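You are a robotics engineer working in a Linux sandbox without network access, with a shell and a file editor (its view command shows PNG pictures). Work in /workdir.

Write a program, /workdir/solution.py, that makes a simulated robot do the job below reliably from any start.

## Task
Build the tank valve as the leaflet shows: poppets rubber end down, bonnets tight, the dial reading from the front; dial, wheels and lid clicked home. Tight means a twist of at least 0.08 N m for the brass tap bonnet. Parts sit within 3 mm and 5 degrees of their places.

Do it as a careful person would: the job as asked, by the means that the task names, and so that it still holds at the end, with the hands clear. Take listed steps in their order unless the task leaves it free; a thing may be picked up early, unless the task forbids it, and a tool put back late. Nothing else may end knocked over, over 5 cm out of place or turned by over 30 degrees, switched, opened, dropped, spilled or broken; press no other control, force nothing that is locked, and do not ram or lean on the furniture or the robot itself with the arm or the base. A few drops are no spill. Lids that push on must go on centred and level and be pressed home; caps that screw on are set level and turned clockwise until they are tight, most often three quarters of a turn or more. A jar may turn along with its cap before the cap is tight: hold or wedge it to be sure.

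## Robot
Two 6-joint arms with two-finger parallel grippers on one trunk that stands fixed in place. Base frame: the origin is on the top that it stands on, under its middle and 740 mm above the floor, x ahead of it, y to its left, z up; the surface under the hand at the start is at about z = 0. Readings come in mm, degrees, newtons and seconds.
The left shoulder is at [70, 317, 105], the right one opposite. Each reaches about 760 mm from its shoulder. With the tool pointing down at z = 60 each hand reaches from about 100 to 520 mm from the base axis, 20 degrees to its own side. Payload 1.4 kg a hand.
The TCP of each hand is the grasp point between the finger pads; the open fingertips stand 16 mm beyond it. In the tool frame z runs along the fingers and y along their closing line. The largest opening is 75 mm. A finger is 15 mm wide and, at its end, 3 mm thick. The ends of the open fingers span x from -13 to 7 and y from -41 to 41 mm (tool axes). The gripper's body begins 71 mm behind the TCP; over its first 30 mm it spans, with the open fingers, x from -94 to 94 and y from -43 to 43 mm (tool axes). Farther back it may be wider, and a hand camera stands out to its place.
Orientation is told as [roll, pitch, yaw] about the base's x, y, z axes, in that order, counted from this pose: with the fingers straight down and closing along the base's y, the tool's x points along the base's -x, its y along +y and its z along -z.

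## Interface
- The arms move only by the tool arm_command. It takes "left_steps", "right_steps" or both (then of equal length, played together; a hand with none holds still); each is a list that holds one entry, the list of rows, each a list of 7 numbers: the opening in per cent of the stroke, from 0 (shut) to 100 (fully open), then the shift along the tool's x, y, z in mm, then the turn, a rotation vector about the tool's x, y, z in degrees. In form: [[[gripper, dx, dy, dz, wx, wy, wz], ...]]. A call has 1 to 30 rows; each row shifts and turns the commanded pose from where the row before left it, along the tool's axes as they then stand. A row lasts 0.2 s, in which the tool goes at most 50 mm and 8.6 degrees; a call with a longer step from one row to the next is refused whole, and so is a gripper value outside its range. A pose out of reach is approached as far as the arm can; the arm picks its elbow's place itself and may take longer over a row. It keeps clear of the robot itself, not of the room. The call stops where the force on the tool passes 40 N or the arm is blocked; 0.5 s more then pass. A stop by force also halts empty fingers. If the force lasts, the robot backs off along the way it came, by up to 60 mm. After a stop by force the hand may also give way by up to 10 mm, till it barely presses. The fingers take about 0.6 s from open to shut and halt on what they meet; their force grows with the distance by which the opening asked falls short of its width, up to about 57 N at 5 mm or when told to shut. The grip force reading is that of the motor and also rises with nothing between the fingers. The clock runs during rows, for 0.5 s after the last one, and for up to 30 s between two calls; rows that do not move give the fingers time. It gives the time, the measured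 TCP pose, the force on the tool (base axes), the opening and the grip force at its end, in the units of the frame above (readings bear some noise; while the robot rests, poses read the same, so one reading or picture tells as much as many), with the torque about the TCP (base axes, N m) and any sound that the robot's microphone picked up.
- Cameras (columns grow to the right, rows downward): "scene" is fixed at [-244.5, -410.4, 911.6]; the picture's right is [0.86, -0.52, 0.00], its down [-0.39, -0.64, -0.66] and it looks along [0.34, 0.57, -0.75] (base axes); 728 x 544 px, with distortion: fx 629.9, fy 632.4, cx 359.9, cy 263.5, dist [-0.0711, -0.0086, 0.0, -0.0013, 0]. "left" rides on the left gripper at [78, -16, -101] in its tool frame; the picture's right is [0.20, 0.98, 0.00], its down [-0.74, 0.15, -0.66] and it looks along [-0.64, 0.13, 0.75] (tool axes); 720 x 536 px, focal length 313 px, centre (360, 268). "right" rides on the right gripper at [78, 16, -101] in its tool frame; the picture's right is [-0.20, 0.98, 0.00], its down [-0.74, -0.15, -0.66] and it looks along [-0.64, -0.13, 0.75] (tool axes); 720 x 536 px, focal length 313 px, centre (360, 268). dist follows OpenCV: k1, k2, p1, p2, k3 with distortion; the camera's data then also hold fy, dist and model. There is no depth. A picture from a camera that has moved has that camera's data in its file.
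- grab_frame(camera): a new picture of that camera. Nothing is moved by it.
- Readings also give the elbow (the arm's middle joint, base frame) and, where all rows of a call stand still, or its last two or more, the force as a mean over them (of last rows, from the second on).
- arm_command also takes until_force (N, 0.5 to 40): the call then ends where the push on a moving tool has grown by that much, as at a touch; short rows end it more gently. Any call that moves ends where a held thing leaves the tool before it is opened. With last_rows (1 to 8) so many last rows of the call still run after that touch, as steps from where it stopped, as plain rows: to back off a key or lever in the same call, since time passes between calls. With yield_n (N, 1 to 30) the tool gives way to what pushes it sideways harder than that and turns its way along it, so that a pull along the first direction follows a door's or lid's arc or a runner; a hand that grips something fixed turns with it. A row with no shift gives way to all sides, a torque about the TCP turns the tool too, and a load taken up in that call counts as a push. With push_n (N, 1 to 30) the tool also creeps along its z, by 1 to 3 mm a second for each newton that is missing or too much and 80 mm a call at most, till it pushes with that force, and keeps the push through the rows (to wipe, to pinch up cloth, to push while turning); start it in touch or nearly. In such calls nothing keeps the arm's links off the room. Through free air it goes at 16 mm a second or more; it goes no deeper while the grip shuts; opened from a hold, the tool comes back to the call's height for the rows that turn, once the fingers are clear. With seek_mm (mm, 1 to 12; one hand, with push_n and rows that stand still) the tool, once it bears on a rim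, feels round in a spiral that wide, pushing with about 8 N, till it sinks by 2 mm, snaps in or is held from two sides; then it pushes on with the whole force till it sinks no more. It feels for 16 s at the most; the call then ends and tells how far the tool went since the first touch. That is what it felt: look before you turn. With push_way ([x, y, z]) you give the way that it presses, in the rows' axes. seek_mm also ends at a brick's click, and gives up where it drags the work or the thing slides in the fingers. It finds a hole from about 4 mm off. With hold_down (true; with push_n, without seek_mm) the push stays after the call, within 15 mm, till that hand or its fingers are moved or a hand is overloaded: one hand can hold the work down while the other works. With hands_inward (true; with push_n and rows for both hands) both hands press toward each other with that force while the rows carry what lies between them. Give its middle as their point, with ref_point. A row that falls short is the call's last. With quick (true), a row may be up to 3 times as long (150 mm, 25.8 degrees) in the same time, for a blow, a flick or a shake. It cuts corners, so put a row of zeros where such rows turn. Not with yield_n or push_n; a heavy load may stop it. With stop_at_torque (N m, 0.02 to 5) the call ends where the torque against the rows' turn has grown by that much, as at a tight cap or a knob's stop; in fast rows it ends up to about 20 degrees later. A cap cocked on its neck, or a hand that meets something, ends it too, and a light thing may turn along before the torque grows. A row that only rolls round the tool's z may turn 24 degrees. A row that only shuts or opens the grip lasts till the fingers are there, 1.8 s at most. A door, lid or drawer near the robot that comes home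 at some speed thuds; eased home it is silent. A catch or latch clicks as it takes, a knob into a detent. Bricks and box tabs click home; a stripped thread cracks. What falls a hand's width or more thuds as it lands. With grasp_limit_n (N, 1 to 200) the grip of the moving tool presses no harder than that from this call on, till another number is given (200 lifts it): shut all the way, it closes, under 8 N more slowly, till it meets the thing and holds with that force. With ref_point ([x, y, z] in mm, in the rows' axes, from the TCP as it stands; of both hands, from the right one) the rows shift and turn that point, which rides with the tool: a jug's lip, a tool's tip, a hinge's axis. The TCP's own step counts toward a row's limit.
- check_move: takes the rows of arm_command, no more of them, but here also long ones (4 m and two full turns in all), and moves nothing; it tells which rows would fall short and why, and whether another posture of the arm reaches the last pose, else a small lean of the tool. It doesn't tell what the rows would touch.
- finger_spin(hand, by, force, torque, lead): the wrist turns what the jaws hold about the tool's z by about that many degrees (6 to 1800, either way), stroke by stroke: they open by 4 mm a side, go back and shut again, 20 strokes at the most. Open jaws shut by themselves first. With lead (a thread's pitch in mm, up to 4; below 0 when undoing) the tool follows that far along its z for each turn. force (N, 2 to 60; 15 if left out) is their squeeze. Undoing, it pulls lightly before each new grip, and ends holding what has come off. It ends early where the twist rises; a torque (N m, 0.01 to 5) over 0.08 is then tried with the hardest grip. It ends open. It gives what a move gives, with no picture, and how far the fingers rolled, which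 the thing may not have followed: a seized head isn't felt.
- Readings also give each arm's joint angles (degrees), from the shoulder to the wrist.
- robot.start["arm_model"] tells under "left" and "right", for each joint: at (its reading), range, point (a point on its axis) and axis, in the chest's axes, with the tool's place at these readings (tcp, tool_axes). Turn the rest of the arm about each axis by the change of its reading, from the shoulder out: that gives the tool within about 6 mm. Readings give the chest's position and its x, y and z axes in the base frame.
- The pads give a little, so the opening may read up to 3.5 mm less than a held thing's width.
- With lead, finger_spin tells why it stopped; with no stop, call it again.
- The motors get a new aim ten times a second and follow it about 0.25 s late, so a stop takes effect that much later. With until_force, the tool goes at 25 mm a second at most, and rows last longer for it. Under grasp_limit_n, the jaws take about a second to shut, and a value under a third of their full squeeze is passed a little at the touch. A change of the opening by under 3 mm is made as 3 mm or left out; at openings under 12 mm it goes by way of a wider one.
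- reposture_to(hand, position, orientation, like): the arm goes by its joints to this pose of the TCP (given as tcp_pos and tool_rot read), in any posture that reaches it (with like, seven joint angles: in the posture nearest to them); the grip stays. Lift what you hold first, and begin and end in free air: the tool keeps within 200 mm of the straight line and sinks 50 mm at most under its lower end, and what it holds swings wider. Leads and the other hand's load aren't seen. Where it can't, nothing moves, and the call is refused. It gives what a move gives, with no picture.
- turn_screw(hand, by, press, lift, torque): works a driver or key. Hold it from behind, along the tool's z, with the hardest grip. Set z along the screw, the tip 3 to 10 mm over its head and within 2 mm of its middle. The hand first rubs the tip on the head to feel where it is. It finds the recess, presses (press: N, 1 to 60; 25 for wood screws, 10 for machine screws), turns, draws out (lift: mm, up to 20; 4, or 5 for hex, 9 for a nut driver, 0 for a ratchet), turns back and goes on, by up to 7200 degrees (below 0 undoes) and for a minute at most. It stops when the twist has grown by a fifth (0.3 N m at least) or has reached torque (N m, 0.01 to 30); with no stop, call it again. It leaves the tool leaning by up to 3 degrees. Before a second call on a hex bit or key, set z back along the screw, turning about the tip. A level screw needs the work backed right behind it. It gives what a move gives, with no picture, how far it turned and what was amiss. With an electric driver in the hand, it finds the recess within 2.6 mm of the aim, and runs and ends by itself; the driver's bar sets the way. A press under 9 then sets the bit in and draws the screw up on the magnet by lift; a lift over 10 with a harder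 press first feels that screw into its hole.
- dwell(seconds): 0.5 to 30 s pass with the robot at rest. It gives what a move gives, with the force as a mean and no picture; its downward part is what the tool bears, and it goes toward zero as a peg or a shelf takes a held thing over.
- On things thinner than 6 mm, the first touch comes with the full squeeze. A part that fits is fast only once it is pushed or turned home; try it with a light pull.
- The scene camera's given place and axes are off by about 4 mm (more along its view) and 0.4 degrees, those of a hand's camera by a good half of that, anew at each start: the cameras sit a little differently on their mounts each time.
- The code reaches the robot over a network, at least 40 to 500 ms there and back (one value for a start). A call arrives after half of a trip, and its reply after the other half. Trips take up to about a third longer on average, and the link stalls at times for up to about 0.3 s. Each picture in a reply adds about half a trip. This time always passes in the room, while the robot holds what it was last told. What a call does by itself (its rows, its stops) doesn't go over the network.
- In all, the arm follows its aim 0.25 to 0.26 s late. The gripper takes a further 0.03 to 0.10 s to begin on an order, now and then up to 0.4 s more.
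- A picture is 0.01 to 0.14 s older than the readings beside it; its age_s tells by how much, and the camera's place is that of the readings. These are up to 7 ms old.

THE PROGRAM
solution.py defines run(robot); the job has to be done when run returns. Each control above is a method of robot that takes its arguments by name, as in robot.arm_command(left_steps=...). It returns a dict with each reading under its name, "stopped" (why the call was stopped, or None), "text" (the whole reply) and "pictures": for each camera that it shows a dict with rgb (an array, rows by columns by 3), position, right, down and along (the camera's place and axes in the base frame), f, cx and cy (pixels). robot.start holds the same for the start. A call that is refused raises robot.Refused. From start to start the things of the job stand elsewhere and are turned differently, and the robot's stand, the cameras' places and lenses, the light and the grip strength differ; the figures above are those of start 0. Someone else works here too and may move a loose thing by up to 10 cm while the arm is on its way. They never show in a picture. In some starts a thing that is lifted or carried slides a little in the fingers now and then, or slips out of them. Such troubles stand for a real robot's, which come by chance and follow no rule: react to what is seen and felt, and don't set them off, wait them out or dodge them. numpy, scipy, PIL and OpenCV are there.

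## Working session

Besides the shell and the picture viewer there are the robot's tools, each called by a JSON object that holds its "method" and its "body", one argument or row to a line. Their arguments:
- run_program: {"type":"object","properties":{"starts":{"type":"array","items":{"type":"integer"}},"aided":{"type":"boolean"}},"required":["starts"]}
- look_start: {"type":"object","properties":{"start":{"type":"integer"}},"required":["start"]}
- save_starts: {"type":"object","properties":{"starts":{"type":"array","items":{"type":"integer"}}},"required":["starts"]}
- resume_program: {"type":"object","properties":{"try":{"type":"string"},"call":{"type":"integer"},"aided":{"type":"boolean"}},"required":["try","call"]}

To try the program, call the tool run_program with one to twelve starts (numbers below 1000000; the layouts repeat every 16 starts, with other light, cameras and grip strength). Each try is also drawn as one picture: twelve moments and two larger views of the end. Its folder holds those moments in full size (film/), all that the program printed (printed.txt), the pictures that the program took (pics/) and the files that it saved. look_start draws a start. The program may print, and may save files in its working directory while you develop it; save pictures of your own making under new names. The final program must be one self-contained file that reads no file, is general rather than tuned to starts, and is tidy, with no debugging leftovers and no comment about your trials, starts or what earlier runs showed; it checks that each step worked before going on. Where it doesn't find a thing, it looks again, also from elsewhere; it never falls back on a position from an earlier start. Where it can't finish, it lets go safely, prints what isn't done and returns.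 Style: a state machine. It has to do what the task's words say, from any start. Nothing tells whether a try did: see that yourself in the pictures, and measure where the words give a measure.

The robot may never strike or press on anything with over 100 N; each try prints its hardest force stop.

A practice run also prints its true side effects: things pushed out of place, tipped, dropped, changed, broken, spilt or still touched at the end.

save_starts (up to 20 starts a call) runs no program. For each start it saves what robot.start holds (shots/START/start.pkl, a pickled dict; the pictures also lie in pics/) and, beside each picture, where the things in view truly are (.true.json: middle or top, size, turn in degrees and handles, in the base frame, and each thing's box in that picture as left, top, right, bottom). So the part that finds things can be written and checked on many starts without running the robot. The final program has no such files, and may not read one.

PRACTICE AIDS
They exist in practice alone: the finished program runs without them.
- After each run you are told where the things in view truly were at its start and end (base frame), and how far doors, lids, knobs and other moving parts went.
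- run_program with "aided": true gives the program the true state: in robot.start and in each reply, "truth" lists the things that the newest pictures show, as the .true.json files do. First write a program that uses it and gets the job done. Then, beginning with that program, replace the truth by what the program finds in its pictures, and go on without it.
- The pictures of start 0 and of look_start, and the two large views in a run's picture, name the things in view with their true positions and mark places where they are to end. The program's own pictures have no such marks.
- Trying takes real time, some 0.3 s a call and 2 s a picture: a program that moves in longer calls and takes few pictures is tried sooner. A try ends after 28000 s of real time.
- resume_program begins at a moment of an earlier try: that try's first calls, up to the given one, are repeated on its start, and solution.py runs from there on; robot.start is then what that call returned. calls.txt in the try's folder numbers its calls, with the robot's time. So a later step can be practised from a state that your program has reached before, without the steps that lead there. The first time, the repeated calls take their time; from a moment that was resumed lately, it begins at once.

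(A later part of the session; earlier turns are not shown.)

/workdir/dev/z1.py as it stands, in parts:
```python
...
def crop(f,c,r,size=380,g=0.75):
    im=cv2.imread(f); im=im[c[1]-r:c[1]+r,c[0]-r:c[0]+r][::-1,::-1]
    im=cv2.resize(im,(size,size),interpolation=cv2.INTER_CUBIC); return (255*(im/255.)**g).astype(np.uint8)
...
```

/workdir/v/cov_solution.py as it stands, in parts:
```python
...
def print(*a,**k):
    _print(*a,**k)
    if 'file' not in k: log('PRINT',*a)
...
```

View /workdir/v/end048.png

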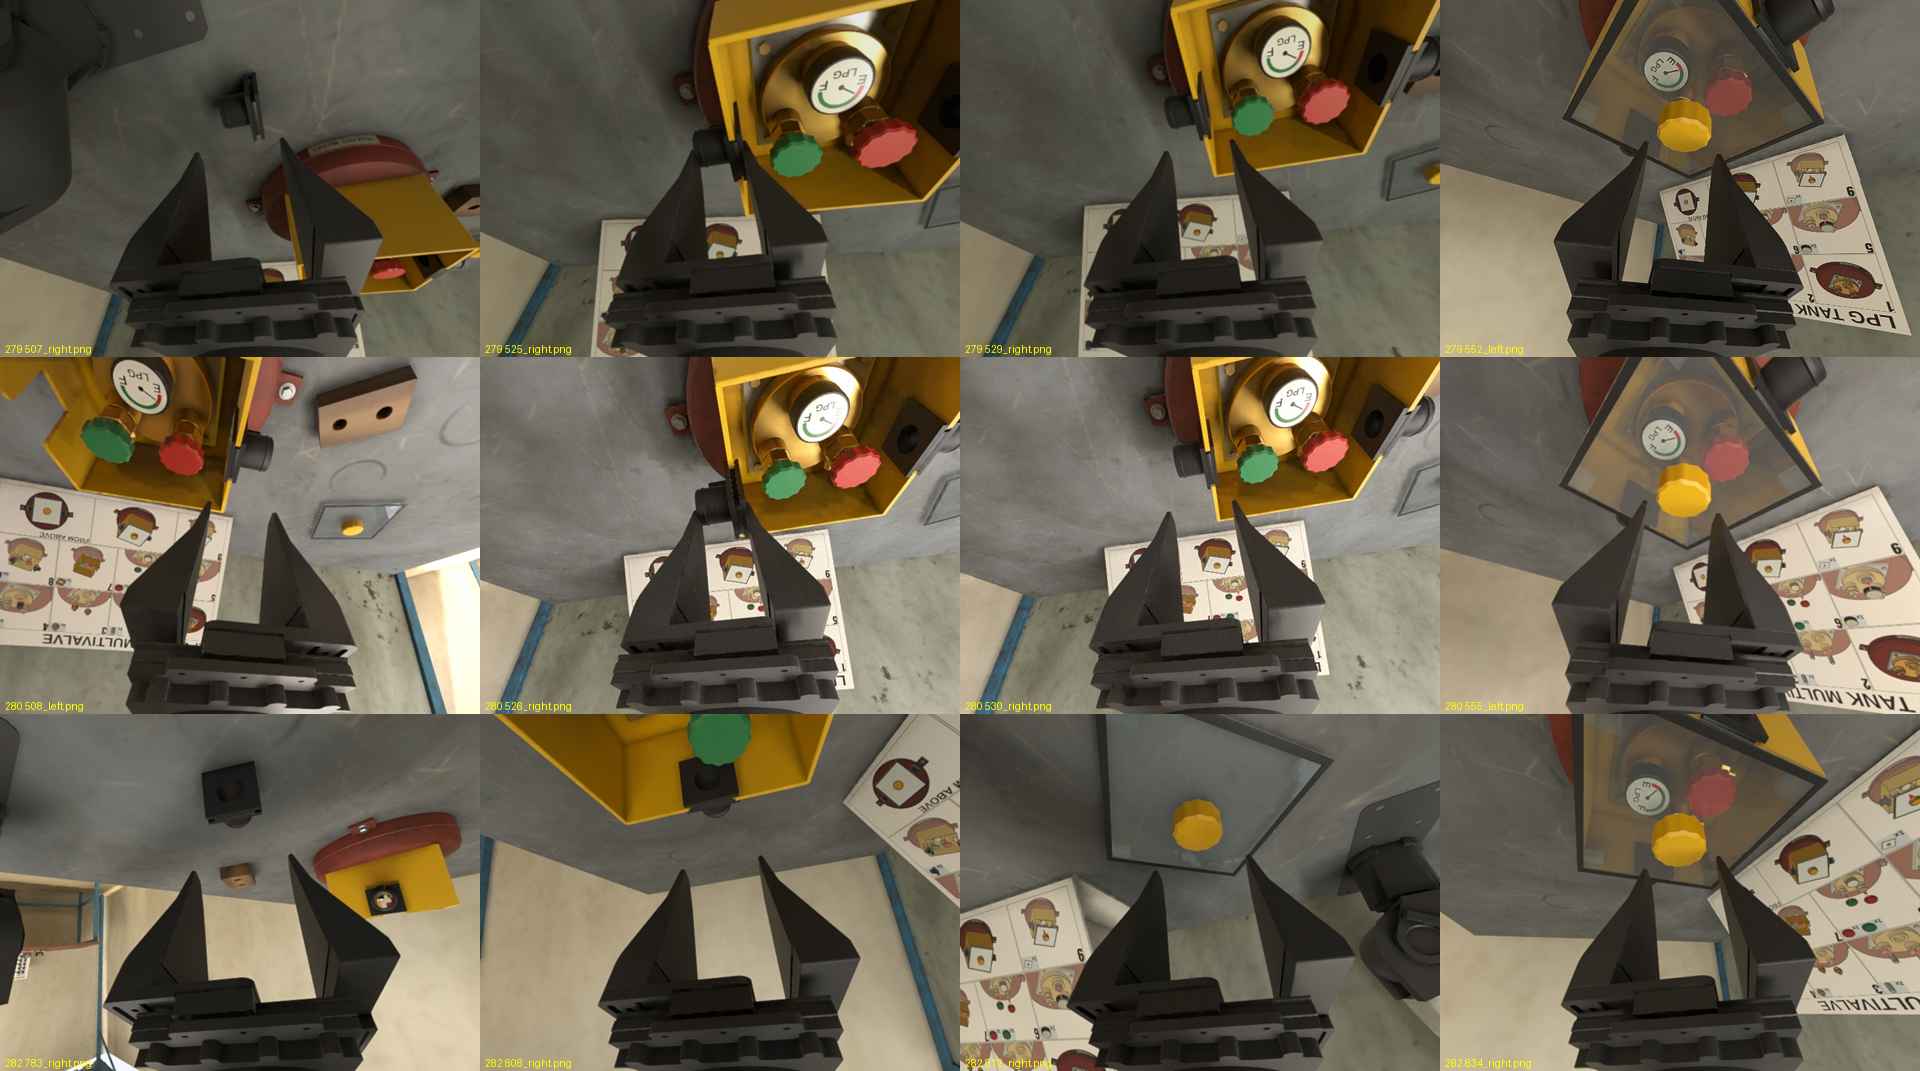

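```bash
cd /workdir; cat > solution.py <<'E'
def run(robot):
    h = max(("left", "right"), key=lambda h: robot.start[h + "_grasp_force"])
    def show(r):
        T = robot.grab_frame(camera=h)["truth"]
        t = [t for t in T if t["centre"][2] > 50 and "leaflet" not in t["name"]]
        print(h, r[h + "_tool_rot"], r[h + "_wrist_torque"], r[h + "_grip_width"], [(x["name"][-6:], x["centre"], x["yaw"], x["tilt"]) for x in t], r["stopped"])
    show(robot.start)
    if robot.start[h + "_grasp_force"] > 20:
        import numpy as np
        from scipy.spatial.transform import Rotation as R
        r = robot.start
        for k in range(4):
            M = R.from_euler("xyz", r[h + "_tool_rot"], degrees=True).as_matrix() @ np.diag([-1., 1, -1])
            w = (M.T @ np.array([0, 0, -1.5])).tolist()
            r = robot.arm_command(**{h + "_steps": [[[0, 0, 0, 0] + w] * 2 + [[0] * 7] * 2]})
            show(r)
E
```

```text
(no output)
```

{"method": "resume_program", "body": {
  "try": "048_start282",
  "call": 250,
  "aided": true
}}

```text
start 282: the program ran to its end; ended at 510 s after 9 calls; force stops 0; side effects: mv bonnet0 is still touched; picture: runs/049_start282/film.png
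truly, at the start (base frame, mm): tap poppet middle [372.0, -285.0, 24.0], turned -28.0 degrees; tap poppet middle [408.0, -304.0, 24.0], turned -28.0 degrees; gauge magnet rotor middle [254.0, -361.0, 10.0], turned -95.0 degrees; yellow valve housing middle [753.0, 14.0, 38.0], turned -171.0 degrees; vent hose stub middle [615.0, -125.0, 19.0], turned -141.0 degrees; vent hose stub middle [750.0, -116.0, 19.0], turned -120.0 degrees; brass tap bonnet middle [221.0, -121.0, 16.0], turned -10.0 degrees; red hand wheel middle [318.0, -23.0, 8.0], turned 99.0 degrees; brass tap bonnet middle [121.0, -170.0, 11.0], turned -95.0 degrees; green hand wheel middle [313.0, -101.0, 8.0], turned 142.0 degrees; level dial middle [109.0, -92.0, 8.0], turned -1.0 degrees; clear housing lid middle [221.0, 137.0, 14.0], turned 46.0 degrees; small drilled block middle [390.0, -294.0, 11.0], turned -28.0 degrees; tank valve leaflet middle [595.0, 227.0, 133.0], turned -4.0 degrees
truly, at the end (base frame, mm): gauge magnet rotor middle [254.0, -361.0, 10.0], turned -95.0 degrees; yellow valve housing middle [753.0, 14.0, 38.0], turned -171.0 degrees; vent hose stub middle [615.0, -125.0, 19.0], turned -141.0 degrees; vent hose stub middle [750.0, -116.0, 19.0], turned -120.0 degrees; brass tap bonnet middle [473.0, -71.0, 88.0], turned 7.0 degrees; red hand wheel middle [318.0, -23.0, 8.0], turned 99.0 degrees; brass tap bonnet middle [121.0, -170.0, 11.0], turned -95.0 degrees; green hand wheel middle [313.0, -101.0, 8.0], turned 142.0 degrees; level dial middle [109.0, -92.0, 8.0], turned -1.0 degrees; clear housing lid middle [221.0, 137.0, 14.0], turned 46.0 degrees; small drilled block middle [390.0, -294.0, 11.0], turned -28.0 degrees; tank valve leaflet middle [595.0, 227.0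, 133.0], turned -4.0 degrees
right [0.2, -17.6, 38.3] [0.05, 0.02, -0.1] 21.1 [('poppet', [473.0, -71.0, 76.0], -1.0, 0), ('poppet', [527.0, -71.0, 76.0], -28.0, 0), ('bonnet', [473.0, -71.0, 88.0], 7.0, 0)] stopped in row 9 (right hand): the torque grew by the amount asked; the commanded pose is now the measured one
right [-0.1, -17.5, 37.7] [0.13, -0.01, 0.37] 21.1 [('poppet', [473.0, -71.0, 76.0], -1.0, 0), ('poppet', [527.0, -71.0, 76.0], -28.0, 0), ('bonnet', [473.0, -71.0, 88.0], 7.0, 0)] None
right [-0.3, -17.5, 36.5] [0.09, -0.01, 0.62] 21.3 [('poppet', [473.0, -71.0, 76.0], -1.0, 0), ('poppet', [527.0, -71.0, 76.0], -28.0, 0), ('bonnet', [473.0, -71.0, 88.0], 7.0, 0)] None
right [-0.6, -17.4, 34.7] [0.06, 0.03, 0.79] 21.6 [('poppet', [473.0, -71.0, 76.0], -1.0, 0), ('poppet', [527.0, -71.0, 76.0], -28.0, 0), ('bonnet', [473.0, -71.0, 88.0], 7.0, 0)] None
right [-0.6, -17.4, 31.4] [-0.06, 0.01, 0.69] 22.3 [('poppet', [473.0, -71.0, 76.0], -1.0, 0), ('poppet', [527.0, -71.0, 76.0], -28.0, 0), ('bonnet', [473.0, -71.0, 88.0], 7.0, 0)] None
```

{"method": "resume_program", "body": {
  "try": "048_start283",
  "call": 390,
  "aided": true
}}

```text
start 283: the program ran to its end; ended at 1014 s after 1 calls; force stops 0; side effects: none; picture: runs/050_start283/film.png
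truly, at the start (base frame, mm): tap poppet middle [151.0, 169.0, 24.0], turned -78.0 degrees; tap poppet middle [151.0, 38.0, 14.0], turned 49.0 degrees; yellow valve housing middle [295.0, -298.0, 38.0], turned 22.0 degrees; vent hose stub middle [431.0, -361.0, 19.0], turned 116.0 degrees; vent hose stub middle [84.0, -142.0, 19.0], turned -46.0 degrees; brass tap bonnet middle [327.0, 180.0, 16.0], turned -67.0 degrees; red hand wheel middle [184.0, -82.0, 8.0], turned 45.0 degrees; brass tap bonnet middle [220.0, 304.0, 11.0], turned 159.0 degrees; green hand wheel middle [427.0, 380.0, 8.0], turned -163.0 degrees; level dial middle [336.0, 251.0, 8.0], turned -99.0 degrees; clear housing lid middle [460.0, 208.0, 14.0], turned 76.0 degrees; tank valve leaflet middle [608.0, -154.0, 133.0], turned -94.0 degrees; small drilled block middle [155.0, 150.0, 11.0], turned -78.0 degrees
truly, at the end (base frame, mm): gauge magnet rotor middle [293.0, 0.0, 72.0], turned -132.0 degrees; yellow valve housing middle [295.0, -298.0, 38.0], turned 22.0 degrees; vent hose stub middle [431.0, -361.0, 19.0], turned 116.0 degrees; vent hose stub middle [84.0, -142.0, 19.0], turned -46.0 degrees; brass tap bonnet middle [329.0, 27.0, 88.0], turned -60.0 degrees; red hand wheel middle [184.0, -82.0, 8.0], turned 45.0 degrees; brass tap bonnet middle [329.0, -27.0, 88.0], turned -59.0 degrees; green hand wheel middle [427.0, 380.0, 8.0], turned -163.0 degrees; level dial middle [336.0, 251.0, 8.0], turned -99.0 degrees; clear housing lid middle [460.0, 208.0, 14.0], turned 76.0 degrees; small drilled block middle [154.0, 150.0, 11.0], turned -77.0 degrees; tank valve leaflet middle [608.0, -154.0, 133.0], turned -94.0 degrees
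left [1.9, -4.2, -164.8] [0.02, -0.02, -0.02] 28.8 [('poppet', [329.0, -27.0, 76.0], -79.0, 0), ('poppet', [329.0, 27.0, 76.0], 98.0, 0), (' rotor', [293.0, 0.0, 72.0], -132.0, 180), ('bonnet', [329.0, 27.0, 88.0], -60.0, 0), ('bonnet', [329.0, -27.0, 88.0], -59.0, 0)] None
```

```bash
cd /workdir; cp bak/solution_final.py solution.py; ls runs/048_start283/pics | grep png | awk -F_ '$1>365 && $1<450' | tr '\n' ' '; echo; ls runs/050_start283/pics runs/005_start4 | head -30; ls runs/005_start4/pics | grep png | tr '\n' ' '; ls v | grep -i "leaf\|rot" 
```

```text
366_right.png 372_left.png 378_left.png 382_left.png 385_left.png 389_left.png 394_left.png 398_left.png 400_left.png 403_left.png 407_left.png 408_left.png 411_left.png 415_left.png 418_left.png 421_left.png 428_left.png 431_left.png 433_left.png 435_left.png 439_left.png 442_left.png 447_left.png 
runs/005_start4:
calls.txt
film
film.png
log.pkl
pics
printed.txt
solution.py

runs/050_start283/pics:
441_left.json
441_left.png
442_left.json
442_left.png
000_left.png 000_right.png 000_scene.png 003_right.png 005_right.png 008_right.png 010_right.png 012_right.png 014_right.png 017_right.png 019_right.png 021_right.png 023_right.png 026_right.png 029_right.png 032_right.png 034_right.png 036_right.png 039_right.png 041_right.png 044_right.png 046_right.png 048_right.png 050_right.png 053_right.png 058_right.png 060_right.png 062_right.png 065_right.png 067_right.png 070_right.png 074_left.png 077_left.png 079_left.png 082_left.png 084_left.png 087_left.png 089_left.png 091_left.png 095_left.png 099_left.png 100_scene.png leaf.png
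```

```bash
cd /workdir; python3 - <<'E'
from PIL import Image, ImageDraw
n=['372','378','382','385','389','394','398','421','428','431','433','442']
W,H=400,400
M=Image.new('RGB',(W*4,H*3))
for i,k in enumerate(n):
    im=Image.open(f'/workdir/runs/048_start283/pics/{k}_left.png').convert('RGB').crop((260,70,460,270)).resize((W,H),Image.BICUBIC)
    im=im.point(lambda v:int(255*(v/255)**0.7))
    ImageDraw.Draw(im).text((5,5),k,fill=(255,255,0)); M.paste(im,((i%4)*W,(i//4)*H))
M.save('/workdir/v/rot283.png')
print(Image.open('/workdir/runs/005_start4/pics/leaf.png').size)
E
```

```text
Traceback (most recent call last):
  File "<stdin>", line 10, in <module>
FileNotFoundError: [Errno 2] No such file or directory: '/workdir/runs/005_start4/pics/leaf.png'
```

View /workdir/v/rot283.png

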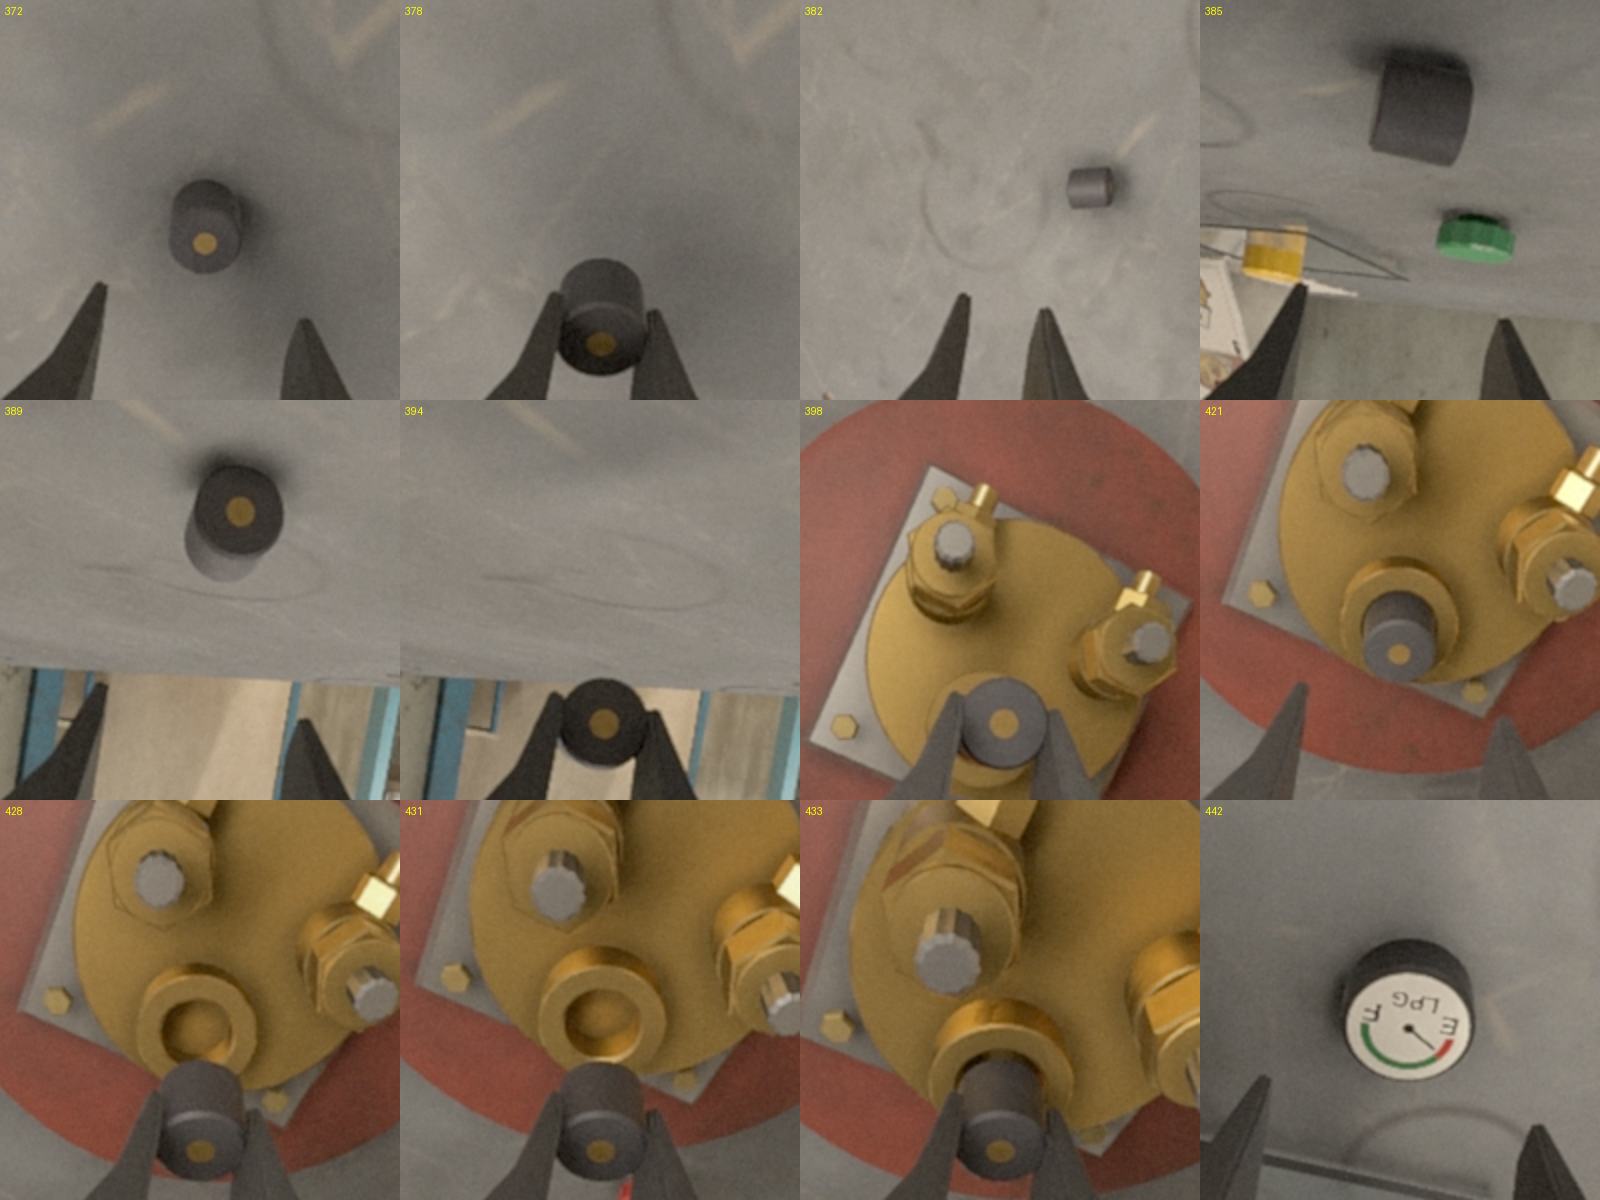

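View /workdir/runs/005_start4/pics/leaf.png

```text
The path /workdir/runs/005_start4/pics/leaf.png does not exist. Please provide a valid path.
```

```bash
cd /workdir && cmp solution.py bak/solution_final.py && echo same && python3 -m py_compile solution.py && wc -l solution.py && grep -nE "open\(|truth|pickle|imwrite|\.save\(" solution.py | head
```

```text
same
2652 solution.py
```

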